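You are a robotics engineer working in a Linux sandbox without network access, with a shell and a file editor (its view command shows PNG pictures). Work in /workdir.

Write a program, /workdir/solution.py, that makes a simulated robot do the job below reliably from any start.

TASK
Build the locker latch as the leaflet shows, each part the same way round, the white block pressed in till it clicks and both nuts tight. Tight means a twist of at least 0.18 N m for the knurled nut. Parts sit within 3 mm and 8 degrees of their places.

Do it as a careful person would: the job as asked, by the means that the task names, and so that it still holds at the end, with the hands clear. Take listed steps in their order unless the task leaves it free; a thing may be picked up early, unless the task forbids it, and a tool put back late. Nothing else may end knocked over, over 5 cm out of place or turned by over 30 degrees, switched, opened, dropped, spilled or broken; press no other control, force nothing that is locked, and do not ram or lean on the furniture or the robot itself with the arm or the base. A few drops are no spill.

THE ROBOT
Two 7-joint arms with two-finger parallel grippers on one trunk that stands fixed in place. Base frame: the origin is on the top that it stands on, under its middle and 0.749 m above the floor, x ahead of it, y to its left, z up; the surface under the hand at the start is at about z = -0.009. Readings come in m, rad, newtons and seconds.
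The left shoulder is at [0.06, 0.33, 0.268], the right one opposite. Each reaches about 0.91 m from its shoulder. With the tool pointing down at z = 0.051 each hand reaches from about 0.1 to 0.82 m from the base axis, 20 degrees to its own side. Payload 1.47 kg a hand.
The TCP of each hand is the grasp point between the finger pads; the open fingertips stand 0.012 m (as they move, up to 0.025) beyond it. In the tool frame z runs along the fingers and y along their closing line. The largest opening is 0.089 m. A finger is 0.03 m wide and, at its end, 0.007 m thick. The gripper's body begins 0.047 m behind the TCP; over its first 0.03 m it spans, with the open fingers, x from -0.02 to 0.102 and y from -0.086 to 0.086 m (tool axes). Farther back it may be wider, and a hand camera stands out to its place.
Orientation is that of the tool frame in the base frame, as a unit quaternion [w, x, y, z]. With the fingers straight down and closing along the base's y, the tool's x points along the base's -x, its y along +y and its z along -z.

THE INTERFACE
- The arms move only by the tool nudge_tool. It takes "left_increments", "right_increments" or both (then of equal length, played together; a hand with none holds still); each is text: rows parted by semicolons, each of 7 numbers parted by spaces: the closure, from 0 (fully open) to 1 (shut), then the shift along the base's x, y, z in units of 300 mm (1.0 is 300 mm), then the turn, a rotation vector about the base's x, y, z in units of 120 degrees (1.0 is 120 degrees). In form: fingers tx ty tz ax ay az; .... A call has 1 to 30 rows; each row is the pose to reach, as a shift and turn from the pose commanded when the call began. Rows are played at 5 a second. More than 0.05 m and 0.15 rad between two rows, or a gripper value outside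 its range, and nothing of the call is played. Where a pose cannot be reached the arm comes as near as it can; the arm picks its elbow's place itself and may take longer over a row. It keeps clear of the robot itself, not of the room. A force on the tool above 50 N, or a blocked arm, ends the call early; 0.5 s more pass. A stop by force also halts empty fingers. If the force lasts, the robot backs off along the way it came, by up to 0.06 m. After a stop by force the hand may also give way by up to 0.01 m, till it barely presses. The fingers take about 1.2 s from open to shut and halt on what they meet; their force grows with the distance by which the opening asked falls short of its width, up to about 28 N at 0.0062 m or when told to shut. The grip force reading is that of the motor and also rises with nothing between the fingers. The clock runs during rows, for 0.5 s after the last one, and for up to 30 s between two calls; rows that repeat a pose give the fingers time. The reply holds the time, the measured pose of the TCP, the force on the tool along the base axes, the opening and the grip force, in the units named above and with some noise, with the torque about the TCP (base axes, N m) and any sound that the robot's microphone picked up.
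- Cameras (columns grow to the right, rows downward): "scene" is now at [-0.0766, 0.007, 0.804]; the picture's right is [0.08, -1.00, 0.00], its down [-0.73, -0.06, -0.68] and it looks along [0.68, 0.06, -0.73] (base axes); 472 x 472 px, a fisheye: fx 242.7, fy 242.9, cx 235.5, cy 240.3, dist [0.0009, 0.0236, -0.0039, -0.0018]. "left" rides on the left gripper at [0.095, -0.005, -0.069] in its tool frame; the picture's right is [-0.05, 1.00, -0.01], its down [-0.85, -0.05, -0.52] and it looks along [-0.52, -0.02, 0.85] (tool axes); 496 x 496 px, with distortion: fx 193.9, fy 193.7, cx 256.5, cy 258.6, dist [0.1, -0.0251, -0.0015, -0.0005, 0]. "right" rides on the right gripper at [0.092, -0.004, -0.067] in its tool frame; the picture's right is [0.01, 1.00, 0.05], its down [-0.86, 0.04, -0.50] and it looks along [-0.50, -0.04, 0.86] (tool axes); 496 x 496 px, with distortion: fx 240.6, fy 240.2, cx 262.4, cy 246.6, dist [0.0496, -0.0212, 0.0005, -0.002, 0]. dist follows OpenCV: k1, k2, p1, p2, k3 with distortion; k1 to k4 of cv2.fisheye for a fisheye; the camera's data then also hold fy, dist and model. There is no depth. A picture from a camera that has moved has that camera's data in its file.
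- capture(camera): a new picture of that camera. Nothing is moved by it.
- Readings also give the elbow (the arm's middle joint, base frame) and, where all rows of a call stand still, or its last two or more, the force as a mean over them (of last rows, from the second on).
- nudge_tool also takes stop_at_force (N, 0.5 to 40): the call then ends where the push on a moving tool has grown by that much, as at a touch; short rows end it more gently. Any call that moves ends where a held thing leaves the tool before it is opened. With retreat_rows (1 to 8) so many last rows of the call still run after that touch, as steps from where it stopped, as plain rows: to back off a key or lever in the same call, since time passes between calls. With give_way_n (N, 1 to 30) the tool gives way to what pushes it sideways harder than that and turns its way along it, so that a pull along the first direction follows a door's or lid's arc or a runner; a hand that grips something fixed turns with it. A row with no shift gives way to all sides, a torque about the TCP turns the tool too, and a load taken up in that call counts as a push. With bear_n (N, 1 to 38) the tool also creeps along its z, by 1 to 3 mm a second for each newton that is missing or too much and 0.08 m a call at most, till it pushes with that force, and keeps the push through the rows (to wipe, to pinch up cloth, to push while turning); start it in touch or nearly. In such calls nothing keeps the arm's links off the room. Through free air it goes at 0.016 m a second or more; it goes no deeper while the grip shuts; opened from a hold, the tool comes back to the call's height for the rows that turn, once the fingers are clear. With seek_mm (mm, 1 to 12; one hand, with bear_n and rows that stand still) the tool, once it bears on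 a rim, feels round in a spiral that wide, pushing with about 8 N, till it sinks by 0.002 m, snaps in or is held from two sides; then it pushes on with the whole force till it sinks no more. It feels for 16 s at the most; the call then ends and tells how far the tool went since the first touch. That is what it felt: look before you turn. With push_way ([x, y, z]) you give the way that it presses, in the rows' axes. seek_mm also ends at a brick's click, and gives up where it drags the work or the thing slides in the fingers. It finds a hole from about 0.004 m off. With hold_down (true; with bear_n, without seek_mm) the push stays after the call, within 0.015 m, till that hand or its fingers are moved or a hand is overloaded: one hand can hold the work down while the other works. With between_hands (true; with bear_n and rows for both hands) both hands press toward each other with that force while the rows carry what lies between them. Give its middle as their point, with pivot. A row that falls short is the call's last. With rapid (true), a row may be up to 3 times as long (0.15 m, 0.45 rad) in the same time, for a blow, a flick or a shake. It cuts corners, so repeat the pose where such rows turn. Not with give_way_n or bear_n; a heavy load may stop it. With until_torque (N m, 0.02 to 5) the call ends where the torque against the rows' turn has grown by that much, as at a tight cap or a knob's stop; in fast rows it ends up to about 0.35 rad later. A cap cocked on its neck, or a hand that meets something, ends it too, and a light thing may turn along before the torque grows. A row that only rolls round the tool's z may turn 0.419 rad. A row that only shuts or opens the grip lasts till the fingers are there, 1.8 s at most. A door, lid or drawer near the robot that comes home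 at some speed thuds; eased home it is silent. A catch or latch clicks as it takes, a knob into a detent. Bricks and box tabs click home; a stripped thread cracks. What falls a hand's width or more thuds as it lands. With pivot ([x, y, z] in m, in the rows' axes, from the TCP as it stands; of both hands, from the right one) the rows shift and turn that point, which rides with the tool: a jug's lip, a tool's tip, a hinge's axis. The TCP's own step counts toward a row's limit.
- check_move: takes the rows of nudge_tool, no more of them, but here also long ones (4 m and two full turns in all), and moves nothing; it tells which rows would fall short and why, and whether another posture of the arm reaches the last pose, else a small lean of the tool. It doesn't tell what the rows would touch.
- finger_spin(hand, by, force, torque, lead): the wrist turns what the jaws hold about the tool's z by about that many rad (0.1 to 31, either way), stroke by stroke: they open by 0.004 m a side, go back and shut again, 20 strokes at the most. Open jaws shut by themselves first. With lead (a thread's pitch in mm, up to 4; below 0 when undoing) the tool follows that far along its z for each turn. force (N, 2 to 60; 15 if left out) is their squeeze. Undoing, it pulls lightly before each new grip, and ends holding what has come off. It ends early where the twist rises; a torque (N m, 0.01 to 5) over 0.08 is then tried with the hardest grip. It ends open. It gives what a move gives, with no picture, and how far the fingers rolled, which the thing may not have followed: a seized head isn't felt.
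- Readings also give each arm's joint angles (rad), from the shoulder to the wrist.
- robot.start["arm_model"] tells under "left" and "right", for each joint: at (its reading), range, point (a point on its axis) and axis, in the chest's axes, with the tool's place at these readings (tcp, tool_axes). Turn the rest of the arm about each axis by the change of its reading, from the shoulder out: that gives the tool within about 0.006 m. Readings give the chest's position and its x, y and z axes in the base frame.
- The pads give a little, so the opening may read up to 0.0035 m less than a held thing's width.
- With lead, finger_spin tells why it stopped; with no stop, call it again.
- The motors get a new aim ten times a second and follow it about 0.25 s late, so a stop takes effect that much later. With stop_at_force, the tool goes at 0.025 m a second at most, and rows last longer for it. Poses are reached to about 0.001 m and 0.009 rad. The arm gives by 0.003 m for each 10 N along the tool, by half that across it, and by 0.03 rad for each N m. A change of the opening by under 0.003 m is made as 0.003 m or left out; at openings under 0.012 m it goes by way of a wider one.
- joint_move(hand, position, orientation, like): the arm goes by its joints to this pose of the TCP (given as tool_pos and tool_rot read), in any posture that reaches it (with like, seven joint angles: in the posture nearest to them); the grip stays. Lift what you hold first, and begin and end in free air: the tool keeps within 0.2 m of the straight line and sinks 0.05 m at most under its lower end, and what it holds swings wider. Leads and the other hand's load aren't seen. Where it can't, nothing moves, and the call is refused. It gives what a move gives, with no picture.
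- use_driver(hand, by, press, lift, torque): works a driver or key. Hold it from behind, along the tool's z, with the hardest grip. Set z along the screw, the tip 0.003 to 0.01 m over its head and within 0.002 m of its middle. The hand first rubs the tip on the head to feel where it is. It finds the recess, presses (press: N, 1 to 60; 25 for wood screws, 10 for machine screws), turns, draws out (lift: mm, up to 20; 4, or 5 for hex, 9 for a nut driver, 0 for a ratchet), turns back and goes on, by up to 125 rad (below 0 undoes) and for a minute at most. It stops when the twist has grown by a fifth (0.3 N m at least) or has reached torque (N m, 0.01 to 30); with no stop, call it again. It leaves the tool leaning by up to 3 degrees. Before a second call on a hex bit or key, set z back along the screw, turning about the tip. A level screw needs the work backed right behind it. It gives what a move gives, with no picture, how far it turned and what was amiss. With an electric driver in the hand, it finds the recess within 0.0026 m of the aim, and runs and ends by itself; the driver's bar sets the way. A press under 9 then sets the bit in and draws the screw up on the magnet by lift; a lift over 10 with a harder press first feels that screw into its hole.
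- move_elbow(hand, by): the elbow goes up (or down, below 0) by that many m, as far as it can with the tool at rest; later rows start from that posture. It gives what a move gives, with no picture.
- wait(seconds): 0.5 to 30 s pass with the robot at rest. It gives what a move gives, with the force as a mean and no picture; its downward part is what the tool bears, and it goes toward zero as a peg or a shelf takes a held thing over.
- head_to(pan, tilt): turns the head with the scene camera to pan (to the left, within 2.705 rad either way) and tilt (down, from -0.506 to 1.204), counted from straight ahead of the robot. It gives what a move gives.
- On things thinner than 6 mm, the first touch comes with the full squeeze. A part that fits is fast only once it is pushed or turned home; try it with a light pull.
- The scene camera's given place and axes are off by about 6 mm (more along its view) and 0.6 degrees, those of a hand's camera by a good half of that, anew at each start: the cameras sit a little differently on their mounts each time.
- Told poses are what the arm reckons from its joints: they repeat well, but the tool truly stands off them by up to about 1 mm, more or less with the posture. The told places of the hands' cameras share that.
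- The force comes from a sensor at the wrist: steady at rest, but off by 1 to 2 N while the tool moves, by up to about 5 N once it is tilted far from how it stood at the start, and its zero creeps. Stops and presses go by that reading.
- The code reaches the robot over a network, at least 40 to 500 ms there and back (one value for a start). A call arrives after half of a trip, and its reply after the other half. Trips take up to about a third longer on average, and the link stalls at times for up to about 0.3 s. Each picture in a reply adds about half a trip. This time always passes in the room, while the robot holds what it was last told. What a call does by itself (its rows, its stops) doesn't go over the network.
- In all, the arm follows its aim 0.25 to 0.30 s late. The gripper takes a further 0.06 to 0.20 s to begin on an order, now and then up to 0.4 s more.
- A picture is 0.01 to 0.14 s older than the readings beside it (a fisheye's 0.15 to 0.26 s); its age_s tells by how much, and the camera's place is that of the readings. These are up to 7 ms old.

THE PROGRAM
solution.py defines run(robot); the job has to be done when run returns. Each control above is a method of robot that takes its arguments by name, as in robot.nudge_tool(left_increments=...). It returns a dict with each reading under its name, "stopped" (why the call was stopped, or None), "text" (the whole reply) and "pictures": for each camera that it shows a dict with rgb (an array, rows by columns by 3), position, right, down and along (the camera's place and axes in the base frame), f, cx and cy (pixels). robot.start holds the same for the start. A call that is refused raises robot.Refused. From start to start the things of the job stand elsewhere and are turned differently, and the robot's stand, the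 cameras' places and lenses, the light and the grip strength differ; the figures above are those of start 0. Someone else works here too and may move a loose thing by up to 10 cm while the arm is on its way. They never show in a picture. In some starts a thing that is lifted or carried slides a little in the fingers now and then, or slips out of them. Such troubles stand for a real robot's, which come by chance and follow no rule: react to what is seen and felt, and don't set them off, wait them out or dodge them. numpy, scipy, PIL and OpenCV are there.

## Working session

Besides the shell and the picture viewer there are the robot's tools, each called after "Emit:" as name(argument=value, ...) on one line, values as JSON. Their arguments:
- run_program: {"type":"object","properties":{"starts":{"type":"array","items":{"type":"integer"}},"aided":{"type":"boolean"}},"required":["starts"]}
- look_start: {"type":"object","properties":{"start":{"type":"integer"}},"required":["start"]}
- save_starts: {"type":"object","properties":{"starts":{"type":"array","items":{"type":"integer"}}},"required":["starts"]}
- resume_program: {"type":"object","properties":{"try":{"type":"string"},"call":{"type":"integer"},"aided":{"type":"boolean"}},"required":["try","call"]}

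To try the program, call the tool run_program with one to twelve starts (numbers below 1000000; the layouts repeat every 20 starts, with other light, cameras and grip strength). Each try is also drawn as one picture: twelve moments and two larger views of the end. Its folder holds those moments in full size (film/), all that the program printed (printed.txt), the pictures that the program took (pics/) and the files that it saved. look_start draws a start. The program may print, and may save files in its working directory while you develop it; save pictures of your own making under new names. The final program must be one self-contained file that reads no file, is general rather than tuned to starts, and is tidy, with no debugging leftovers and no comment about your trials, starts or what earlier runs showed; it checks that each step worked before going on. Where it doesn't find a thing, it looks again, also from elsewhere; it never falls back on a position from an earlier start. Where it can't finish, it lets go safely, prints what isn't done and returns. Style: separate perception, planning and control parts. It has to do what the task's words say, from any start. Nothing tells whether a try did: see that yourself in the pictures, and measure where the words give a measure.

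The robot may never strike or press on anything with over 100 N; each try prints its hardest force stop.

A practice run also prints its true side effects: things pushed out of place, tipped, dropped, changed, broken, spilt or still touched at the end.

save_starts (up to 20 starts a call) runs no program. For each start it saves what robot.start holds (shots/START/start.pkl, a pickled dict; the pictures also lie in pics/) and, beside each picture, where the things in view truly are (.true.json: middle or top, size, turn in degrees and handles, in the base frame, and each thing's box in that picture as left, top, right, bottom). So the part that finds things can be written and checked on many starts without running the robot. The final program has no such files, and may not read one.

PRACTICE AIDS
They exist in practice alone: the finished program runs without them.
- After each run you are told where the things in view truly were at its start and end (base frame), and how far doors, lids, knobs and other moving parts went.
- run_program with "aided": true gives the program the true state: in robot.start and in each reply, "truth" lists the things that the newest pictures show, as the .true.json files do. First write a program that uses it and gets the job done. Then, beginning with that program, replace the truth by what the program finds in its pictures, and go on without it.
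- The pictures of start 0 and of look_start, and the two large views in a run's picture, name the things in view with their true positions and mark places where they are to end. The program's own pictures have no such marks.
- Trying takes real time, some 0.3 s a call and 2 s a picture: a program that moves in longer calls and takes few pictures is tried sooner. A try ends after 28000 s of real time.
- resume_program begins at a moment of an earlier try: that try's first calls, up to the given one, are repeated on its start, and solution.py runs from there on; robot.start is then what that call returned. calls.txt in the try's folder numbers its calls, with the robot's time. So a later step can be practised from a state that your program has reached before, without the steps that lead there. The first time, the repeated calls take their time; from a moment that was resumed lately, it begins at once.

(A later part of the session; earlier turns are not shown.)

View /workdir/v/a.png

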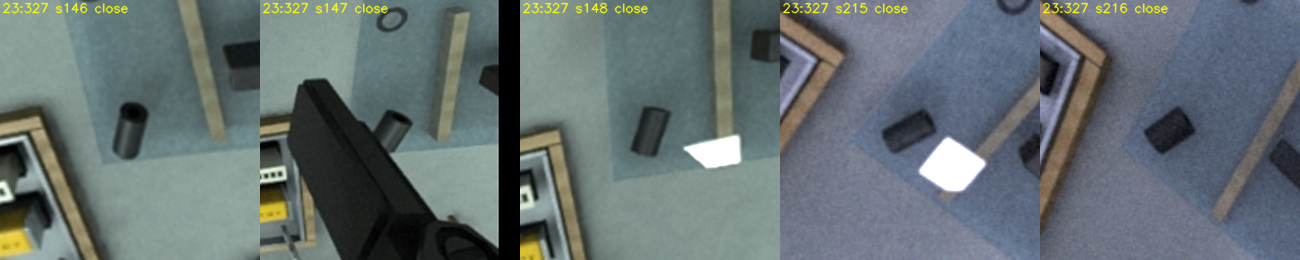

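```bash
cd /workdir && cat src/c_kit.py src/k_skills.py
```

```text
# =============================================================================
# The kit, in millimetres at its nominal size; its true size is measured later
# =============================================================================

USUAL_SCALE = 0.96
FLOOR = 4
SKIN = 0.05
ROUND = 24
PIVOTS = ((-2, 0), (-36, -28))
STUDS = ((-76, 46), (76, -46))


def frame(material, x, y, half_x, half_y, wall, z):
    """Four walls round a rectangle."""
    wide, deep = half_x + wall, half_y + wall
    return [solid for s in (1, -1) for solid in (
        box(material, (x - wide, x + wide), (y + s * half_y, y + s * deep), z),
        box(material, (x + s * half_x, x + s * wide), (y - deep, y + deep), z))]


def pin(material, place, radius, top):
    return lathe(material, [(radius, FLOOR), (radius, top - 1.5), (radius - 0.9, top)], (*place, 0))


def block(material, half_x, half_y, top):
    """A box with a lead-in round its foot."""
    return tiers(material, (half_x - 1.2, half_y - 1.2, 0), (half_x, half_y, 2), (half_x, half_y, top))


def bore(material, radius, top):
    return rod(material, radius, (-SKIN, top + SKIN))


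CASE = Shape([
    *frame("black", -40, 24, 14.65, 8.65, 2.4, (FLOOR, 9)),
    *frame("black", 16, 40, 23.65, 12.65, 2.4, (FLOOR, 7.6)),
    *frame("black", 66, 40, 11.65, 7.15, 2.4, (FLOOR, 9)),
    *frame("black", 60, 2, 18.65, 10.65, 2.4, (FLOOR, 9)),
    *frame("black", 22, -38, 6.65, 16.65, 2.4, (FLOOR, 9)),
    *frame("steel", 0, 0, 87.3, 57.3, 2.6, (FLOOR, 10)),
    *[pin("steel", place, 2.95, 26.5) for place in PIVOTS],
    *[pin("steel", place, 2.8, 41.3) for place in STUDS],
    pin("steel", (24, 0), 2.75, 17.6), pin("black", (-59, -28), 3.5, 17.6)], 2 * MM)
JIG = frame("wood", 0, 0, 91.2, 61.2, 7.4, (0, 8.3))
CASE_IN_JIG = Shape(CASE.solids + JIG, 2 * MM)
USUAL_CASE = CASE_IN_JIG.scaled(USUAL_SCALE)
BOARD = Shape([box("plain", 390, (-115, 185), (-12, 0))], 6 * MM)
FITTINGS = Shape([*JIG, box("steel", 88, 58, (0, FLOOR - 0.8)),
                  *[box("wood", (x - 4, x + 4), (30, 130), (0, 8)) for x in (185, 285)],
                  *[rod("wood", 2.5, (0, 8), (x, -63, 0)) for x in (204, 256)]], 2 * MM)
SHEET = Shape([tiers("plain", (210, (0, 3), 5), (210, (149, 152), 263))], 6 * MM)
EASEL = Shape([tiers("plain", (210, (-3, 193), 0), (210, (149, 160), 266))], 6 * MM)
BASKET = Shape([box("any", 87, 146, (65, 65 + SKIN)), tiers("plain", (77, 136, 0), (87, 146, 65))], 6 * MM)
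FULL_BASKET = Shape([tiers("plain", (77, 136, 0), (88, 147, 66), (50, 100, 115))], 6 * MM)
TABLE = Shape([box("plain", 1500, 1500, (-50, 0))], 1.0)
WALL = Shape([box("plain", 1500, (190, 900), (0, 1500))], 1.0)


@dataclass(eq=False)
class Pinch:
    """Two opposite faces that the pads may close on.

    In its frame they lie at plus and minus half the width along y, and `half`
    gives their extent along x and z. The pads have to cover a `least` share of them.
    """
    frame: Pose
    width: float
    half: np.ndarray
    cost: float
    least: float

    def scaled(self, scale):
        frame = Pose(self.frame.rot, self.frame.pos * scale)
        return Pinch(frame, self.width * scale, self.half * scale, self.cost, self.least)


def pinch(axis, x, y, z, cost=0.0, yaw=0.0, least=0.15):
    """A pinch on the two faces of a box that lie across this axis."""
    ranges = spans(x, y, z) * MM
    order = np.roll([0, 1, 2], 1 - "xyz".index(axis))
    half = np.ptp(ranges, axis=1)[order] / 2
    frame = Pose(turn_z(yaw * DEG)) @ Pose(np.eye(3)[:, order], ranges.mean(axis=1))
    return Pinch(frame, 2 * half[1], half[::2], cost, least)


@dataclass(eq=False)
class Kind:
    """A kind of part. When it is built in, its axes are those of the case.

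    seats: where its origin goes, in the case's frame.
    entry: how far above its seat it first meets its pocket or pin.
    turns: how many turns about z leave it the same.
    rests: which of its directions may point up when it lies loose.
    fastening: "snap", "press" or "thread" if it stands `proud` of its seat till it is pressed or turned home.
    """
    name: str
    shape: Shape
    seats: np.ndarray
    entry: float
    turns: int
    rests: np.ndarray
    pinches: list
    fastening: str
    proud: float

    def scaled(self, scale):
        return replace(self, shape=self.shape.scaled(scale), seats=self.seats * scale, entry=self.entry * scale,
                       pinches=[p.scaled(scale) for p in self.pinches], proud=self.proud * scale)

    @property
    def is_cover(self):
        return "glass" in self.shape.materials

    @property
    def lies_inside(self):
        return not self.is_cover and self.fastening != "thread"

    @property
    def drop(self):
        """How far above its seat the fingers let go of it at the latest."""
        return self.proud / 2 if self.fastening == "press" else 0.0

    @cached_property
    def symmetries(self):
        """The rotations that leave it the same; a plain tube may also be turned over."""
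        tube = self.turns == ROUND and len(self.shape.solids) == 2
        pivot = Pose(pos=self.shape.middle * UP)
        return [pivot @ Pose(turn_z(2 * np.pi * k / self.turns) @ turn([over * np.pi, 0, 0])) @ pivot.inv()
                for over in range(1 + tube) for k in range(self.turns)]

    def twins(self, pose):
        """The poses that look the same as this one."""
        return [pose @ symmetry for symmetry in self.symmetries]

    def nearest_twin(self, pose, like):
        return max(self.twins(pose), key=lambda twin: (twin.rot * like.rot).sum())

    def turn_between(self, pose, other):
        return norm(self.nearest_twin(pose, other).step_to(other)[3:])

    def unrolled(self, pose):
        """The same pose, but a round part is rolled so that its y axis is level."""
        up = pose.rot[2]
        tipped = self.turns == ROUND and abs(up[2]) < 0.999
        return pose @ Pose(turn_z(bearing(up))) if tipped else pose

    def resting(self, up, yaw, place):
        """Its pose with this direction up, its middle over the place and its foot on it."""
        rot = turn_z(yaw) @ turn_onto(up, UP)
        offset = rot @ self.shape.middle
        offset[2] = (self.shape.corners @ rot[2]).min()
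        return Pose(rot, place - offset)


def kind(name, solids, seats, entry, turns, rests, pinches, fastening=None, proud=0):
    return Kind(name, Shape(solids), np.array(seats) * MM, entry * MM, turns,
                unit([UP, *rests]), pinches, fastening, proud * MM)


X, Y, Z = np.eye(3)
KIT = [
    kind("door sensor",
         [block("black", 14, 8, 16), box("red", (-8.8, -2.1), (-10.9, -7), (8.3, 13.5)),
          prism("white", [(-8.1, 1), (-2.8, 1), (-5.4, -7.7)], (10, 16 + SKIN))],
         [(-40, 24, FLOOR)], 5, 1, [-Z, -Y, X, -X, (0, 1, 0.3)],
         [pinch("x", 14, 8, (2, 16)), pinch("z", 13, 7, (0, 16)),
          pinch("y", (0, 14), 8, (2, 16), 1.0)]),
    kind("relay circuit",
         [box("blue", (-11.9, 8), 7.9, (2.7, 18.8)), box("green", 23, 12, (0, 2.7)),
          box("white", (14, 21), 7, (2.7, 9.3))],
         [(16, 40, FLOOR)], 5, 1, [-Z, (0, 1, -0.25), (0, -1, -0.25)],
         [pinch("y", (-11, 7), 7.9, (4, 18.5)), pinch("x", (-11.9, 8), 7, (4, 18.5), 0.2),
          pinch("x", 23, 12, (0, 2.7), 1.5)]),
    kind("terminal block",
         [block("white", 11, 6.5, 19),
          *[box("slot", (x - 1.64, x + 1.64), 2.6, (15, 19 + SKIN)) for x in (-6.9, -2.3, 2.3, 6.9)]],
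         [(66, 40, FLOOR)], 5, 2, [Y, X, -Z],
         [pinch("y", 11, 6.5, (2, 19)), pinch("x", 11, 6.5, (2, 19), 0.2), pinch("z", 10, 5.5, (0, 19), 0.5)],
         "snap", 1.8),
    kind("door ejector",
         [block("orange", 6, 16, 15.9),
          lathe("chrome", [(3.4, -16), (3.4, -24.1), (1.8, -26.1)], (0, 0, 10.4), 1)],
         [(22, -38, FLOOR)], 5, 1, [X, -X, -Z, -Y],
         [pinch("x", 6, 16, (2, 15.9)), pinch("z", 5, 15, (0, 15.9)),
          pinch("y", 1, (-26.1, 16), (9.4, 11.4), 1.0, least=0.4)]),
    kind("solenoid",
         [tiers("yellow", (15, 9.6, 7.3), (15, 9.6, 18.2), (13.5, 8.1, 19.7)),
          block("steel", 18, 9.9, 7.3), box("steel", (15.1, 18), 9.9, (2, 20)),
          box("steel", (-18, -15.1), 9.9, (2, 20)), rod("chrome", 3.15, (-27, -18), (0, 0, 11.1), 0)],
         [(60, 2, FLOOR)], 5, 1, [Y, -Y, -Z, -X],
         [pinch("y", 18, 9.9, (2, 19)), pinch("z", 18, 9, (0, 20))]),
    kind("brass bush",
         [rod("brass", 9, (0, 3)), lathe("brass", [(6, 3), (6, 17.4), (5, 19)]), bore("hole", 3.26, 19)],
         [(*place, FLOOR) for place in PIVOTS], 22.6, ROUND, [(1, 0, -0.21), -Z],
         [pinch("y", 1, 6, (4, 17.4)), pinch("y", 1, 9, (0, 3), 2.0)]),
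    kind("latch pawl",
         [rod("blue", 11.5, (0, 12)), bore("plain", 6.36, 12),
          box("blue", (6, 31.9), (4.1, 8.9), (0, 12)), box("blue", (6, 31.9), (-8.9, -4.1), (0, 12)),
          prism("blue", [(-9.3, -5), (-13.8, -20.3), (-7, -21.2), (-1.8, -10)], (0, 12))],
         [(*PIVOTS[0], FLOOR + 3)], 16, 1, [-Z, (-0.08, -1, 0)],
         [pinch("y", (9, 31.9), 8.9, (0, 12)), pinch("z", (-11, 25), 8.9, (0, 12)),
          pinch("x", (-11.5, 32.7), (-8, -3), (0, 12), 2.0, yaw=-6.2)], "press", 16),
    kind("latch claw",
         [rod("red", 13.5, (0, 12)), bore("plain", 6.36, 12),
          prism("red", [(-32.7, 5.05), (-27.9, 11.9), (-3, 11.9), (-9, 5.05)], (0, 12)),
          prism("red", [(-28.75, -5.05), (-23.9, -11.9), (-3, -11.9), (-9, -5.05)], (0, 12)),
          prism("red", [(10, 7.75), (21.9, 2.9), (21.9, -2.9), (10, -7.75)], (0, 12))],
         [(*PIVOTS[1], FLOOR + 3)], 16, 1, [-Z, (0.06, -1, 0), (0.07, 1, 0)],
         [pinch("y", (-23.9, -8), 11.9, (0, 12)), pinch("y", 1, 13.5, (0, 12), 1.5),
          pinch("z", (-24, 13), 11.9, (0, 12)), pinch("x", (-32.7, 21.9), (0, 5), (0, 12), 2.0)], "press", 16),
    kind("spacer",
         [rod("black", 7, (0, 23)), bore("hole", 4.2, 23)],
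         [(*place, FLOOR) for place in STUDS], 37.6, ROUND, [X],
         [pinch("y", 1, 7, (0, 23))]),
    kind("latch cover",
         [box("glass", 90, 60, (0, 4.2)), box("black", 22, 7, (4.2, 22)),
          *[rod(material, radius, (3, 4.2 + k * SKIN), (*place, 0)) for place in STUDS
            for material, radius, k in (("slot", 8, 1), ("plain", 4.9, 2))]],
         [(0, 0, FLOOR + 23)], 14.6, 2, [],
         [pinch("y", 22, 7, (5, 22)), pinch("x", 22, 7, (5, 22), 1.0)]),
    kind("knurled nut",
         [rod("steel", 12.9, (0, 15)), bore("hole", 3.2, 15)],
         [(*place, FLOOR + 27.2) for place in STUDS], 10.4, ROUND, [X],
         [pinch("y", 1, 12.9, (0, 15))], "thread", 6.8),
]

WIDEST = 0.089


def finger_reach(opening):
    """How far the fingertips stand beyond the TCP; the fingers swing on links."""
    return -0.0303 + np.sqrt(0.055 ** 2 - (opening / 2 - 0.0092) ** 2)


@lru_cache(maxsize=None)
def gripper_shape(opening_mm):
    half, tip = opening_mm / 2, finger_reach(opening_mm * MM) / MM
    knuckle = 64 + 0.27 * opening_mm
    camera = tiers("plain", ((84, 110), 20, -62), ((50, 116), 22, -95), ((30, 70), 22, -150))
    wrist = box("plain", 48, 48, (-320, -175))
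    solids = [camera, wrist, box("plain", (-55, -20), 22, (-125, -77)),
              tiers("plain", (21, 46, -46), (27, 54, -60), (38, 54, -110), (40, 45, -175))]
    for s in (1, -1):
        thin, thick = (s * half, s * (half + 7)), (s * half, s * (half + 13))
        solids += [
            tiers("plain", (13.3, thin, tip), (15, thin, tip - 1.7), (15, thick, tip - 14)),
            box("plain", 15, thick, (tip - 48, tip - 14)),
            tiers("plain", (17, (s * half, s * (half + 17)), tip - 38),
                  (17, (s * half * 0.6, s * (half + 34)), tip - 52),
                  (17, (s * 12, s * knuckle), -62), (12, (s * 12, s * knuckle), -85))]
    return Shape(solids, 2.5 * MM)


def gripper(tool, opening):
    return Body(gripper_shape(int(np.ceil(min(opening, WIDEST) / MM))), tool)


OPEN_FINGERS = Shape([box("black", x, np.multiply(y, side), z) for side in (1, -1) for x, y, z in (
    ((-14.45, 13.5), (44.35, 46.6), (-24, 10.55)), ((-10, 15), (46.4, 52.05), (-10, 10.7)),
    ((-10, 15), (46.4, 53.3), (-24, -4.4)))], MM)
BALL = unit([corner for corner in itertools.product((-1, 0, 1), repeat=3) if any(corner)])
MAST = Shape([rod("plain", 51, (-15, 55)),
              tiers("plain", ((-45, 42), 34, 55), ((-90, 61), 27, 80), ((-90, 61), 27, 108)),
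              tiers("plain", ((-45, 6), 20, 108), ((-90, -30), 20, 700))], 8 * MM)
ARM_FOOT = Shape([rod("plain", 66, (-15, 330))], 8 * MM)
SHOULDER = Shape([lathe("plain", [(80, 90), (120, 150), (120, 420)])], 8 * MM)
ROBOT_STAND = [Body(MAST, Pose(), 8 * MM),
               *[Body(ARM_FOOT, Pose(pos=(0.06, side * 0.33, 0)), 10 * MM) for side in (1, -1)]]


# =============================================================================
# Control: handling parts
# =============================================================================

# How far a part may be off along and about the tool's axes: just after closing, and after a carry.
GRIPPED = np.array([1.5 * MM, 0.7 * MM, 0.3 * MM, 0.01, 0.02, 0.02])
SLID = np.array([0.5 * MM, 0.5 * MM, 3 * MM, 0.01, 0.1, 0.02])
NUDGED = np.array([MM, MM, 0.1 * MM, 0, 0, 0.03])
TOUCH, PUSH, FIRM, HARDEST = 5, 10, 26, 39
TWIST = 0.25
FLUSH = 1.3 * MM


class Fitter:
    """Takes, places, presses and tightens parts with the working arm."""

    def __init__(self, rig):
        self.rig, self.scene = rig, rig.scene
        self.width = WIDEST

    @property
    def arm(self):
        return self.rig.arm

    def tool_for(self, place, height=0.0):
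        """The tool pose that holds the load this high over a place."""
        return place.raised(height) @ self.arm.load.pose.inv()

    def sight_load(self, spread):
        """Measures how the load sits in the fingers; gives the view."""
        arm, view = self.arm, self.arm.look()
        pose = fit_pose([view], arm.load.shape, arm.carried, spread, (6, 4, 2.5, 1.5), axes=arm.tool.rot)
        note("   load", arm.load.pose.step_to(arm.tool.inv() @ pose) * 1000, *edge_support([view], arm.load.shape, pose), arm.opening * 1000); mark(self.scene, "load", arm.load, pose, 1)  # DEV
        arm.load = Body(arm.load.shape, arm.tool.inv() @ pose)
        return view

    def reach_for(self, transfer):
        """Brings the open fingers over a part; tells whether they can go on to it from there."""
        arm, tool = self.rig.use(transfer.hand), transfer.pick @ transfer.hold
        arm.shape_hand(transfer.opening)
        with suppress(NoWay):
            arm.travel(backed_off(tool), [tool, *transfer.way])
            return arm.can_reach(track(arm.tool, tool, step=0.01))
        return False

    def grip(self, part, transfer):
        """Sets the fingers on the part under them and closes them."""
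        arm, kind, hold, self.width = self.arm, part.kind, transfer.hold, transfer.width
        tag("hover")  # DEV
        view, part.pose = arm.look(), None
        score, pose = self.scene.refit([view], kind, transfer.pick, NUDGED, 3 * MM)
        note("   hover", score, transfer.pick.step_to(pose) * 1000); mark(self.scene, "hover", kind, pose, 1, score)  # DEV
        part.pose, tool = pose, pose @ hold
        if score < LIKELY - 0.1:
            raise Setback("it isn't where it was")
        if not arm.feel(backed_off(tool, 4 * MM), TOUCH, 3 * MM):
            arm.feel(tool, TOUCH)
        note("   at grip", tool.step_to(arm.tool) * 1000, arm.force)  # DEV
        if norm(arm.tool.pos - tool.pos) > 3 * MM:
            raise Setback("the fingers met something")
        arm.set_opening(0)
        note("   closed", arm.opening * 1000, self.width * 1000, arm.force)  # DEV
        if not -4 * MM < arm.opening - self.width < 2 * MM:
            raise Setback("the fingers didn't close on it as they should")
        arm.load = Body(kind.shape, hold.inv().shifted(arm.tool.local(tool.pos) * [1, 0, 1]))

    def lift(self, part):
        """Lifts the part between the fingers."""
        arm, start = self.arm, self.arm.tool
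        part.lose()
        tag("gripped")  # DEV
        self.sight_load(GRIPPED)
        if arm.feel(backed_off(start), 2 * PUSH, 5 * MM):
            arm.glide(start, 5 * MM)
            part.pose = arm.carried
            raise Setback("it doesn't come free")

    def let_go(self):
        """Opens the fingers a little, draws them back and opens them wide."""
        arm = self.arm
        arm.load = None
        arm.ease()
        if arm.closure == 1:
            arm.set_opening(max(self.width, arm.opening) + RELEASE_PLAY)
        hover = backed_off(arm.tool) if arm.space.dip(arm.tool) > 0 else arm.tool
        clear = hover.raised(np.clip(arm.space.dip(hover), 0, 2 * HOVER))
        arm.play(track(arm.tool, hover, step=8 * MM) + track(hover, clear, step=0.02))
        if replace(arm.space, opening=WIDEST).room(arm.tool) > 0:
            arm.set_opening(WIDEST)

    def set_down(self, part, places):
        """Puts the load at the first of these places that the arm gets to, or else straight down."""
        arm = self.arm
        for place in places:
            with suppress(Setback):
                arm.travel(self.tool_for(place, HOVER), [self.tool_for(place)])
                break
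        corners = Body(arm.load.shape, arm.carried).corners
        ground = arm.tool.raised((tops([self.scene.table, self.scene.board], corners) - corners[:, 2]).max())
        if arm.tool.pos[2] < ground.pos[2] + 6 * MM or not arm.feel(ground.raised(6 * MM), TOUCH, 4 * MM):
            arm.feel(ground.raised(-6 * MM), TOUCH - 1, MM)
        note("   set down", ground.step_to(arm.tool) * 1000, arm.force)  # DEV
        part.pose = arm.carried

    def insert(self, part, place):
        """Lowers the load into its pocket or onto its pin."""
        arm, kind, seat, clicks = self.arm, part.kind, self.scene.case.pose.inv() @ place, self.rig.clicks
        arm.travel(self.tool_for(place, kind.entry + 12 * MM), [self.tool_for(place, kind.drop)])
        for _ in range(3):
            tag("above")  # DEV
            view = self.sight_load(SLID)
            place = self.scene.sight_case(view, Body(arm.load.shape, arm.carried))[0] @ seat
            if self.lower_into(kind, place):
                part.pose, part.fastened = arm.carried, kind.fastening == "snap" and self.rig.clicks > clicks
                return
            tag("blocked"); arm.look()  # DEV
            arm.ease()
            arm.glide(self.tool_for(place, kind.entry + 10 * MM), 5 * MM)
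        raise Setback("it doesn't go in")

    def lower_into(self, kind, place):
        """Goes straight down to a seat, feeling round for it if need be; tells whether the load found it."""
        arm = self.arm

        def height():
            return arm.carried.pos[2] - place.pos[2]

        stages = (kind.entry + 2 * MM, 2 * MM), (kind.entry - 3 * MM, MM), (2 * MM, 2 * MM), (-2 * MM, MM)
        for goal, step in ((max(goal, kind.drop or goal), step) for goal, step in stages):
            if goal < height() - MM and arm.feel(self.tool_for(place, goal), TOUCH, step):
                break
        note("   lower", place.step_to(arm.carried) * 1000, arm.force)  # DEV
        if height() > (kind.drop or kind.proud) + 1.2 * MM:
            arm.seek(PUSH)
            note("   sought", place.step_to(arm.carried) * 1000, arm.force)  # DEV
        return height() < max(kind.proud + 2.5 * MM, kind.entry - 5 * MM)

    def press_home(self, part, hand, opening, tool):
        """Presses a part home with the fingertips; one that sticks is rocked and pressed again."""
        arm, clicks = self.rig.use(hand), self.rig.clicks

        def clicked():
            return self.rig.clicks > clicks

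        def home():
            return clicked() if part.kind.fastening == "snap" else arm.tool.pos[2] - tool.pos[2] < FLUSH

        arm.shape_hand(opening)
        arm.travel(tool.raised(part.kind.proud + 0.012), [tool])
        arm.feel(tool.raised(-4 * MM), TOUCH)
        note("   touch", tool.step_to(arm.tool) * 1000, arm.force)  # DEV
        for _ in range(3):
            arm.bear(FIRM, 30, clicked)
            if not home():
                arm.rock(arm.tool([0, 0, finger_reach(opening)]), 2 * DEG)
            arm.bear(HARDEST, 30, clicked)
            note("   pressed", tool.step_to(arm.tool) * 1000, arm.force, arm.preload * 1000)  # DEV
            part.fastened, enough = clicked(), home()
            arm.ease()
            if enough:
                break
        arm.glide(arm.tool.raised(MM))
        arm.set_opening(opening + 6 * MM)
        arm.glide(tool.raised(part.kind.proud + 0.012), 8 * MM)

    def tighten(self, part, place):
        """Screws the nut between the fingers down to its place and tight."""
        arm = self.arm
        arm.ease()
        for _ in range(6):
            reply = self.rig.call("finger_spin", hand=arm.hand, by=25.0, force=15.0, torque=TWIST, lead=1.0)
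            if reply["stopped"]:
                break
        arm.lag, arm.closure = np.zeros(6), 1 - arm.opening / WIDEST
        down = arm.carried(part.kind.shape.middle)[2] - place(part.kind.shape.middle)[2] < 3 * MM
        note("   spun", (arm.carried(part.kind.shape.middle) - place(part.kind.shape.middle)) * 1000, arm.opening * 1000)  # DEV
        part.fastened = "torque asked for" in str(reply["stopped"]) and down and arm.opening > self.width
```

```bash
cd /workdir && cat src/h_grips.py src/i_control.py
```

```text
# =============================================================================
# Planning: where to look from
# =============================================================================

EYE = np.array([0.093, 0.0, -0.068])
GAZE = np.array([-0.51, 0.0, 0.86])


def eye_pose(place, distance, heading, tilt, lean, aside=0.0):
    """The tool pose whose camera sees a place from this far off, leaning toward its heading."""
    rot = tool_axes(heading, tilt)
    way = unit(UP + flat(heading) * np.tan(lean) + rot[:, 1] * np.tan(aside))
    return Pose(rot, place + way * distance - rot @ EYE)


def hidden_share(tool, place, furniture):
    """How much of the ground round a place is out of the picture or behind something."""
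    points, eye = place + 0.02 * BALL * [1, 1, 0], tool(EYE)
    hidden = [body.hides(eye + 0.04 * unit(place - eye), points) for body in (gripper(tool, WIDEST), *furniture)]
    return np.any([unit(points - eye) @ tool.rot @ GAZE < np.cos(43 * DEG), *hidden], axis=0).mean()


def viewpoint(space, furniture, place, distance, angles, seen, wish, insistence, tilts):
    """The cost and the tool pose of the easiest clear view of a place that is unlike those seen.

    It has one of the angles and tilts, and a heading near to the wish.
    """
    options = []
    for swing, (rank, tilt), angle in itertools.product(np.arange(-180, 180, 20) * DEG, enumerate(tilts), angles):
        tool = eye_pose(place, distance, wish + swing, tilt * DEG, *np.multiply(angle, DEG))
        sameness = sum(max(0.55 - angle_between(tool(EYE) - place, view.pose.pos - place), 0) for view in seen)
        options.append((insistence * abs(swing) + 0.25 * rank + 5 * sameness + 0.5 * (angle[0] < 0), tool))
    best = np.inf, None
    for cost, wanted in cheapest(options):
        tool = space.lifted_clear(wanted) if cost < best[0] else None
        if tool and (hidden := hidden_share(tool, place, furniture)) < 0.5:
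            cost += 15 * (tool.pos[2] - wanted.pos[2]) + 4 * hidden
            if cost < best[0]:
                best = cheapest([best, (cost + space.approach(tool)[0], tool)])[0]
    return best


# =============================================================================
# Planning: grips
# =============================================================================

HOVER = 0.03
RELEASE_PLAY = 0.005
FINGER_ROOM = 1.3 * MM
STRADDLE = 0.0165  # an opening that clears a bush and still meets a lever
# How far short of lying flat, and how high over the ground, a part may be let go where the fingers are in the way.
RELEASES = ((0, 0), (0.15, 0), (0.35, 0), (0.15, 3 * MM), (0.15, 6 * MM))


@dataclass(eq=False)
class Transfer:
    """Taking a part at one pose and putting it at another.

    `hold` is the tool in the part's frame, `way` roughly the tool's poses between the two.
    The fingers come with this `opening` and close to this `width`.
    """
    cost: float
    hand: str = None
    opening: float = None
    width: float = None
    hold: Pose = None
    pick: Pose = None
    place: Pose = None
    way: list = None


def way_out(tool):
    """The direction in which open fingers leave a part: between upward and back along them."""
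    across = tool.rot[:, 1]
    return unit(unit(UP - across * across[2]) - tool.rot[:, 2])


def backed_off(tool, by=HOVER):
    return tool.shifted(way_out(tool) * by)


def holds_along(kind, pinch, rot, ups, lifts):
    """The holds on a pinch with these tool axes, firmest first, each with its cost.

    With each of the `ups` pointing up and the part lifted so far, the hand stays above the ground.
    """
    spots = grid(1, 1, 0.125).reshape(-1, 3)[:, [0, 2, 1]] * [pinch.half[0], 0, pinch.half[1]]
    spots = spots @ pinch.frame.rot.T @ rot
    first, last = spots[:, 2].min(), spots[:, 2].max()
    depths = np.arange(min(last + MM, first + 0.026), first + min(last - first, 4 * MM) / 1.5, -1.2 * MM)
    aside, depth = (values.reshape(-1, 1) for values in np.meshgrid(np.arange(-9, 10) * 1.5 * MM, depths))
    share = ((np.abs(spots[:, 0] - aside) < 13 * MM) & (spots[:, 2] < depth - 0.5 * MM)).mean(axis=1)
    tools = pinch.frame.pos + np.c_[aside, 0 * aside, depth - finger_reach(pinch.width)] @ rot.T
    usable = share > pinch.least
    hand = gripper(Pose(rot), pinch.width + RELEASE_PLAY).corners
    for up, lift in zip(ups, lifts):
        usable &= tools @ up + (hand @ up).min() + lift > (kind.shape.corners @ up).min() + FINGER_ROOM
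    costs = 2.5 * (1 - np.sqrt(share)) + 20 * np.abs(aside[:, 0])
    order = [i for i in np.argsort(costs) if usable[i]]
    if kind.turns == ROUND and abs(ups[0][2]) > 0.9:  # turning the hand makes room as well as shifting it would
        order = [i for k, i in enumerate(order) if depth[i] not in depth[order[:k]]]
    return [(costs[i], Pose(rot, tools[i])) for i in order]


def hold_families(kind, pose, up, slant, lift):
    """Yields the ways to set the fingers on a part so that it can be put down with `up` upward.

    Each is a least cost, the pinch's width, its holds, and the twins of the pose that it is for.
    As the part is put down, the hand is tilted by no more than the slant.
    """
    alike = {}
    for twin in kind.twins(pose):
        alike.setdefault(tuple(np.rint(twin.rot[2] * 8)), []).append(twin)
    for twins, pinch, sign, angle in itertools.product(alike.values(), kind.pinches, (1, -1), range(0, 360, 5)):
        rot = pinch.frame.rot @ turn([0, angle * DEG, 0]) @ np.diag([sign, sign, 1])
        ups = np.array([twins[0].rot[2], up])
        tilts, rolls = np.arccos(np.clip(-ups @ rot[:, 2], -1, 1)), np.abs(ups @ rot[:, 1])
        if tilts.max() < 68 * DEG and rolls.max() < 0.75 and tilts[1] < slant:
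            holds = holds_along(kind, pinch, rot, ups, (0, lift))
            base = pinch.cost + 0.5 * tilts @ tilts + 2 * rolls.sum() + (2 if slant < 1 and tilts[1] > DEG else 0)
            if holds:
                yield base + holds[0][0], pinch.width, [(base + cost, hold) for cost, hold in holds], twins


class Planner:
    """Chooses the hand, the grip and the place for moving a part.

    It avoids what the earlier transfers of the part have tried in vain.
    The open fingers have this much play round the part.
    """

    def __init__(self, scene, part, spaces, tools, busy, earlier, play):
        self.scene, self.kind, self.pose = scene, part.kind, part.pose
        self.spaces, self.tools, self.busy, self.play = spaces, tools, busy, play
        self.failed = [old for old in earlier if norm(old.pick.pos - part.pose.pos) < 0.03]
        self.was_moved = any(norm(old.place.pos - part.pose.pos) < 0.03 for old in earlier)
        self.obstacles = [body for body in scene.obstacles() if body.pose is not part.pose]

    def to_seat(self, seat):
        slant = DEG if self.kind.fastening == "thread" else 16 * DEG
        places = self.kind.twins(self.scene.seat_pose(self.kind, seat).raised(self.kind.drop))
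        return self.transfer(places, UP, slant)

    def press(self, seat):
        """The hand, the opening and the last tool pose for pressing the part home with the fingertips."""
        opening = STRADDLE if self.kind.fastening == "press" else 0.0
        tcp = self.scene.seat_pose(self.kind, seat).pos + UP * (self.kind.shape.size[2] + finger_reach(opening))
        options = []
        for (hand, space), heading in itertools.product(self.spaces.items(), np.arange(0, 360, 30) * DEG):
            tool = Pose(tool_axes(self.scene.case.pose.yaw + heading), tcp)
            cost = space.approach(tool.raised(HOVER), [tool])[0] + (hand != self.busy)
            cost += 0.1 * abs(wrap(heading_of(tool) - heading_of(self.tools[hand])))
            options.append((cost - Space(None, self.obstacles, opening).room(tool, 4 * MM) / MM, hand, opening, tool))
        return cheapest(options)[0][1:]

    def to_free_spot(self):
        """A transfer to open ground that leaves the part upright, or as near to it as can be."""
        now, spots = self.pose.rot[2], self.free_spots()
        for up in sorted(self.kind.rests, key=lambda rest: 0.5 * (self.was_moved and rest @ now > 0.9) - rest[2]):
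            facing = max((twin.rot[2] for twin in self.kind.twins(self.pose)), key=lambda old: round(old @ up, 2))
            for spot, (short, lift) in itertools.product(spots, RELEASES):
                nearly = unit(up + short * facing)
                places = [self.kind.resting(nearly, yaw, spot + UP * lift) for yaw in np.arange(0, 360, 30) * DEG]
                if transfer := self.transfer(places, nearly, np.pi, lift):
                    return transfer
        return None

    def free_spots(self, count=3):
        """Places on the board with the most room round them, best where both hands reach."""
        board = self.scene.board
        spots = board.pose(grid(*board.shape.size[:2] / 2 - 0.035, 0.01).reshape(-1, 3)
                           + board.shape.middle * [1, 1, 0])
        things = [body for body in self.obstacles if body not in (board, self.scene.table)]
        room = np.min([body.distances(spots + UP * height, 0.075) for body in things
                       for height in (5 * MM, 10 * MM)], axis=0)
        worth = np.where(under(self.scene.case, spots, 0) | (room < self.kind.shape.radius + 0.01), -1, room)
        for space in self.spaces.values():
            reach = np.linalg.norm((spots - space.linkage.shoulder)[:, :2], axis=1)
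            worth -= 0.25 * np.maximum(np.abs(reach - 0.45) - 0.13, 0)
        chosen = []
        while len(chosen) < count and worth.max() > -0.5:
            chosen.append(spots[worth.argmax()])
            worth[np.linalg.norm(spots - chosen[-1], axis=1) < 0.1] = -1
        return chosen

    def aside(self, pose):
        """Places on open ground for the part, turned as it is at this pose."""
        body = Body(self.kind.shape, pose)
        return [pose.shifted(spot - np.r_[body.middle[:2], body.corners[:, 2].min()]) for spot in self.free_spots()]

    def has_room(self, tool, opening):
        """Whether the hand has room at a pose and on its way out of it."""
        space, hover = Space(None, self.obstacles, opening), backed_off(tool)
        poses = tool, hover, backed_off(tool, HOVER / 2), hover.raised(HOVER), hover.raised(2 * HOVER)
        return tool.rot[2, 2] < -0.3 and all(space.room(pose, 0.005) > FINGER_ROOM for pose in poses)

    def fits(self, hold, width):
        """Whether the fingers miss the rest of the part, even if they are set a little off."""
        body = Body(self.kind.shape, Pose())
        return all(gripper(hold @ Pose(pos=(off, 0, MM)), width + 0.3 * MM).gap(body, MM) > 0 for off in (-MM, MM))

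    @staticmethod
    def easiest(hold, poses, heading, judge):
        """The least effort for holding the part at one of these poses, that pose and its way."""
        best = np.inf, None, None
        for cost, pose in cheapest((0.1 * abs(wrap(heading_of(pose @ hold) - heading)), pose) for pose in poses):
            if cost + 0.25 < best[0]:
                effort, way = judge(pose @ hold)
                best = cheapest([best, (cost + effort, pose, way)])[0]
        return best

    def arrival(self, hand, tool):
        """The cost and the posture for setting a hand's fingers at this pose."""
        effort, posture = self.spaces[hand].approach(backed_off(tool), [tool])
        for old in self.failed:
            alike = max(0.6 - norm((old.pick @ old.hold).step_to(tool)[3:]), 0)
            effort += 0.5 + 5 * alike if hand == old.hand else alike
        return effort - 60 * min(gripper(tool, 0.04).gap(body, 0.015) - 0.015 for body in ROBOT_STAND), posture

    def transfer(self, places, up, slant, lift=0.0):
        """The best transfer to one of these places, where the part's direction `up` is upward; or None."""
        best = Transfer(16)
        for least, width, holds, twins in cheapest(hold_families(self.kind, self.pose, up, slant, lift))[:80]:
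            if least + 0.3 > best.cost:
                break
            for cost, hold, picks, roomy in self.clear_hold(width, holds, twins, places):
                for hand, space in self.spaces.items():
                    first, pick, posture = self.easiest(hold, picks, heading_of(self.tools[hand]),
                                                        lambda tool: self.arrival(hand, tool))
                    first += cost + 0.4 * (hand != self.busy)
                    if first < best.cost:
                        second, place, way = self.easiest(hold, roomy, heading_of(pick @ hold),
                                                          lambda tool: space.carry(pick @ hold, posture, tool))
                        if first + second < best.cost:
                            best = Transfer(first + second, hand, width + self.play, width, hold, pick, place, way)
        return best if best.hand else None

    def clear_hold(self, width, holds, twins, places):
        """Yields the firmest of the holds that has room at both ends, with the poses where it has."""
        space = Space(None, self.obstacles, width)
        twins = [twin for twin in twins if space.room(backed_off(twin @ holds[0][1]), MM) > -0.008]
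        for cost, hold in holds if twins else ():
            if self.fits(hold, width):
                picks = [twin for twin in twins if self.has_room(twin @ hold, width + self.play)]
                roomy = picks and [place for place in places if self.has_room(place @ hold, width + RELEASE_PLAY)]
                if roomy:
                    yield cost, hold, picks, roomy
                    return


# =============================================================================
# Control: the arms
# =============================================================================

GIVE = 0.2 * MM  # how far the arm yields to one newton
LOST = "left the tool"


class Setback(Exception):
    """A step didn't go as planned."""


class NoWay(Setback):
    """An arm can't get to a pose."""


class Slip(Exception):
    """The load has left the fingers."""


class Rig:
    """The robot with its latest readings. One arm works at a time; the other one is parked."""

    def __init__(self, robot, scene):
        self.robot, self.scene, self.state = robot, scene, dict(robot.start)
        chest = Pose(np.array(self.state["chest axes"]).T, self.state["chest position"])
        self.arms = [Arm(self, hand, Linkage(self.state["arm_model"][hand], chest)) for hand in HANDS]
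        self.mounts = {camera: np.zeros(6) for camera in (*HANDS, "scene")}
        self.arm, self.clicks = self.arms[0], 0
        _ST["mounts"] = self.mounts  # DEV

    def use(self, hand):
        """Makes this the working arm."""
        if hand != self.arm.hand:
            self.arm.park()
            self.arm = self.arms[HANDS.index(hand)]
        return self.arm

    def in_turn(self):
        """Both arms, the working one first."""
        return sorted(self.arms, key=lambda arm: arm is not self.arm)

    def call(self, control, **arguments):
        try:
            reply = getattr(self.robot, control)(**arguments)
        except self.robot.Refused as refusal:
            note("refused", control, refusal)  # DEV
            raise Setback(f"{control} was refused: {refusal}") from refusal
        self.state.update(reply)
        self.clicks += any(sound in str(reply.get("heard")) for sound in ("click", "snap"))
        trace(control, arguments, reply)  # DEV
        return reply

    def look(self, camera):
        """A new view, with the robot's own arms marked as hidden."""
        picture = self.call("capture", camera=camera)["pictures"][camera]
        keep(camera, picture, self.state)  # DEV
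        hulls = [hull[hull[:, 2] < 0.4] for body in ROBOT_STAND for hull in body.hulls()]
        for arm in self.arms:
            own = gripper(arm.tool, arm.opening).hulls()
            hulls += own[2:] if arm.hand == camera else own
            hulls += [point + 0.085 * BALL for point in arm.linkage.limbs(arm.joints)
                      if norm(point - picture["position"]) > 0.25]
        return self.scene.read(View(camera, picture, self.mounts[camera], hulls))


class Arm:
    """One arm with its gripper and camera."""

    def __init__(self, rig, hand, linkage):
        self.rig, self.hand, self.linkage = rig, hand, linkage
        self.side = np.sign(linkage.shoulder[1])
        self.closure, self.load = 0.0, None
        self.lag, self.tare, self.preload = np.zeros(6), np.zeros(3), np.zeros(3)
        self.rest, self.way_back = self.rest_at(0.26, 0), []

    @property
    def tool(self):
        w, x, y, z = self.rig.state[f"{self.hand}_tool_rot"]
        return Pose(Rotation.from_quat([x, y, z, w]).as_matrix(), self.rig.state[f"{self.hand}_tool_pos"])

    @property
    def joints(self):
        return np.array(self.rig.state[f"{self.hand}_joint angles"])

    @property
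    def opening(self):
        return self.rig.state[f"{self.hand}_opening"]

    @property
    def force(self):
        """The force on the tool beyond what it last read in free air."""
        return np.array(self.rig.state[f"{self.hand}_force"]) - self.tare

    @property
    def aim(self):
        """The commanded pose, which the tool misses by a little."""
        return self.tool.stepped(self.lag)

    @property
    def space(self):
        scene = self.rig.scene
        [other] = [arm for arm in self.rig.arms if arm is not self]
        parked = [Body(gripper_shape(89), other.rest, 0.02), Body(SHOULDER, Pose(pos=other.linkage.shoulder * [1, 1, 0]))]
        opening = max(self.opening, (1 - self.closure) * WIDEST)
        return Space(self.linkage, scene.obstacles() + parked, opening, self.load, scene.free_height, parked)

    @property
    def carried(self):
        """Where the load is now."""
        return self.tool @ self.load.pose

    def look(self):
        return self.rig.look(self.hand)

    def rows(self, poses):
        aim, rows, last = self.aim, [], np.zeros(3)
        for pose in poses:
            shift, spin = np.split(aim.step_to(pose), 2)
            last = min((spin + 2 * np.pi * k * unit(spin) for k in (0, -1, 1)), key=lambda v: norm(v - last))
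            rows.append(" ".join(f"{v:.6f}" for v in (self.closure, *shift / 0.3, *last / (120 * DEG))))
        return {f"{self.hand}_increments": ";".join(rows)}

    def nudge(self, poses, **options):
        """Plays row poses; tells why they were stopped, if they were."""
        stopped = self.rig.call("nudge_tool", **self.rows(poses), **options)["stopped"]
        miss = self.tool.step_to(poses[-1])
        usual = not stopped and norm(miss[:3]) < 1.5 * MM and norm(miss[3:]) < 0.015
        self.lag = miss * (0.7 if usual else 0)
        if stopped:
            self.preload = np.zeros(3)
        self.mind_load(stopped)
        return stopped

    def mind_load(self, stopped):
        if self.load and (LOST in str(stopped) or self.opening < 1.5 * MM):
            raise Slip("it slipped out of the fingers")

    def persist(self, poses, **options):
        """Like nudge, but goes on if empty fingers have merely lost touch with something."""
        stopped = self.nudge(poses, **options)
        if LOST in str(stopped):
            passed = int(np.argmin([norm(self.tool.step_to(pose)) for pose in poses]))
            return self.nudge(poses[passed:], **options)
        return stopped

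    def can_reach(self, poses):
        """Asks the robot whether it can pass these poses from where it is."""
        chosen = poses[::-(len(poses) // MOST_ROWS + 1)][::-1]
        return "fall short" not in self.rig.call("check_move", **self.rows(chosen))["text"]

    def play(self, poses):
        """Moves through free air along row poses and comes to rest."""
        poses = poses + poses[-1:]
        for chunk in np.array_split(np.arange(len(poses)), (len(poses) - 1) // int(np.pi / ROW_TURN) + 1):
            rows = [poses[i] for i in chunk]
            stopped = self.persist(rows)
            miss = self.tool.step_to(rows[-1])
            if stopped or norm(miss[:3]) > 0.015 or norm(miss[3:]) > 0.06:
                note("   miss", miss * 1000, self.joints)  # DEV
                raise Setback(f"the {self.hand} arm fell short: {stopped}")
        self.tare = self.tare + self.force

    def try_route(self, poses):
        """Plays a route if the robot can pass it; tells whether it did."""
        passable = self.can_reach(poses)
        if passable:
            self.way_back = poses[-2::-1] + [self.tool]
            self.play(poses)
        return passable

    def glide(self, goal, step=0.02):
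        self.play(track(self.tool, goal, step=step))

    def feel(self, goal, force, step=1.5 * MM):
        """Moves slowly toward a pose till it meets this force; tells whether it did."""
        step = max(step, norm(goal.pos - self.tool.pos) / (MOST_ROWS - 3))
        stopped = self.persist(track(self.tool, goal, step=step) + [goal], stop_at_force=force)
        return bool(stopped) or norm(self.force) > force

    def seek(self, force):
        """Bears down and feels round till the load sinks."""
        self.nudge([self.aim] * 2, bear_n=force, seek_mm=5, push_way=[0, 0, -1])
        self.ease()

    def lean(self, shift):
        """Shifts the commanded pose while the tool is in touch, and notes how much the arm has yielded."""
        before = self.tool.pos
        if not self.nudge([self.aim.shifted(shift)] * 2):
            self.preload = self.preload + shift - (self.tool.pos - before)

    def bear(self, force, steps, until=lambda: False):
        """Goes down in small steps till it pushes with this force, yielding to forces from the side."""
        for _ in range(steps):
            if self.force[2] > force or until():
                break
            deeper = np.clip((force - self.force[2]) * GIVE, 0.7 * MM, 1.2 * MM)
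            self.lean(self.force * [1, 1, 0] * GIVE / 2 - UP * deeper)
            note("   bear", self.tool.pos * 1000, self.force)  # DEV

    def rock(self, point, angle):
        """Leans the tool once all round about a point."""
        aim, pivot = self.aim, Pose(pos=point)
        leans = [Pose(turn(flat(side) * angle)) for side in np.arange(9) * np.pi / 4]
        self.nudge([pivot @ lean @ pivot.inv() @ aim for lean in leans] + [aim] * 2)
        note("   rock", self.tool.pos * 1000, self.force)  # DEV

    def ease(self):
        """Backs off till it barely presses."""
        if norm(self.preload) > MM:
            self.lean(-self.preload)
        for _ in range(3):
            if norm(self.force) > 3:
                self.lean(self.force * [0.3, 0.3, 1] * GIVE)
        self.preload = np.zeros(3)

    def set_opening(self, width):
        self.closure = float(np.clip(1 - width / WIDEST, 0, 1))
        self.nudge([self.aim] * 2)

    def shape_hand(self, width):
        """Sets the empty fingers to a width, rising first if they would brush something on their way."""
        spaces = [replace(self.space, opening=opening) for opening in np.linspace(self.opening, width, 8)]
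        if min(space.room(self.tool) for space in spaces) < 5 * MM:
            self.glide(self.tool.raised(max(0, *(space.dip(self.tool) for space in spaces))))
        self.set_opening(width)
        if self.opening > width + 3.5 * MM:
            raise Setback("something is between the fingers")

    def travel(self, goal, then=()):
        """Goes to a pose in free air, in a posture from which the poses `then` can be passed."""
        least, posture = self.linkage.best_posture(goal, then)
        if posture is None:
            raise NoWay(f"the {self.hand} arm doesn't reach there")
        way_back = self.way_back
        for retreat in (True, False):
            if self.go_directly(goal, then, least + (3.0 if self.load else 0.6)) or self.go_round(goal, posture):
                return
            if self.go_directly(goal, then, least + 6):
                return
            if not (retreat and way_back and norm(self.tool.step_to(way_back[0])) < 0.2):
                raise NoWay(f"the {self.hand} arm has no clear way there")
            note("way back")  # DEV
            self.play(track(self.tool, way_back[0]) + way_back)

    def go_directly(self, goal, then, most_effort):
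        """Follows a route that ends in a good posture; tells whether it did."""
        for poses, reached in self.space.routes(self.tool, self.joints, goal):
            if self.linkage.effort(reached, then) < most_effort and self.try_route(poses):
                note("   drift", self.joints - reached) if np.abs(self.joints - reached).max() > 0.3 else None  # DEV
                return self.linkage.effort(self.joints, then) < most_effort + 0.4
        return False

    def go_round(self, goal, posture):
        """Changes the posture at a roomy spot and goes on from there; tells whether it did."""
        note("swing", self.hand, bool(self.load), self.joints, posture)  # DEV
        for height in (0.18, 0.32, 0.42):
            if detour := self.space.detour(self.tool, self.joints, goal, posture, height):
                there, between, onward = detour
                if self.try_route(there) and self.swing(onward[0], between):
                    if not self.try_route(onward):
                        raise NoWay(f"the {self.hand} arm would meet the robot")
                    return True
        return False

    def swing(self, goal, posture):
        """Goes by the joints to a pose in this posture; tells whether it could."""
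        x, y, z, w = Rotation.from_matrix(goal.rot).as_quat().tolist()
        try:
            reply = self.rig.call("joint_move", hand=self.hand, position=goal.pos.tolist(),
                                  orientation=[w, x, y, z], like=posture.tolist())
        except Setback:
            return False
        self.lag = np.zeros(6)
        self.mind_load(reply["stopped"])
        return norm(self.tool.step_to(goal)) < 0.03

    def rest_at(self, reach, angle):
        place = self.linkage.shoulder + reach * flat(self.side * angle * DEG) + 0.06 * UP
        return Pose(tool_axes(self.side * (angle - 90) * DEG), place)

    def choose_rest(self):
        """Moves the parking place outward, off the bench, if the wall leaves room for that."""
        poses = self.rest_at(0.36, 65), self.rest_at(0.26, 0), self.rest_at(0.26, -15)
        self.rest = max(poses, key=lambda pose: round(self.space.room(pose, 0.04), 3))

    def park(self):
        if norm(self.tool.pos - self.rest.pos) > 0.02:
            self.travel(self.rest)
```

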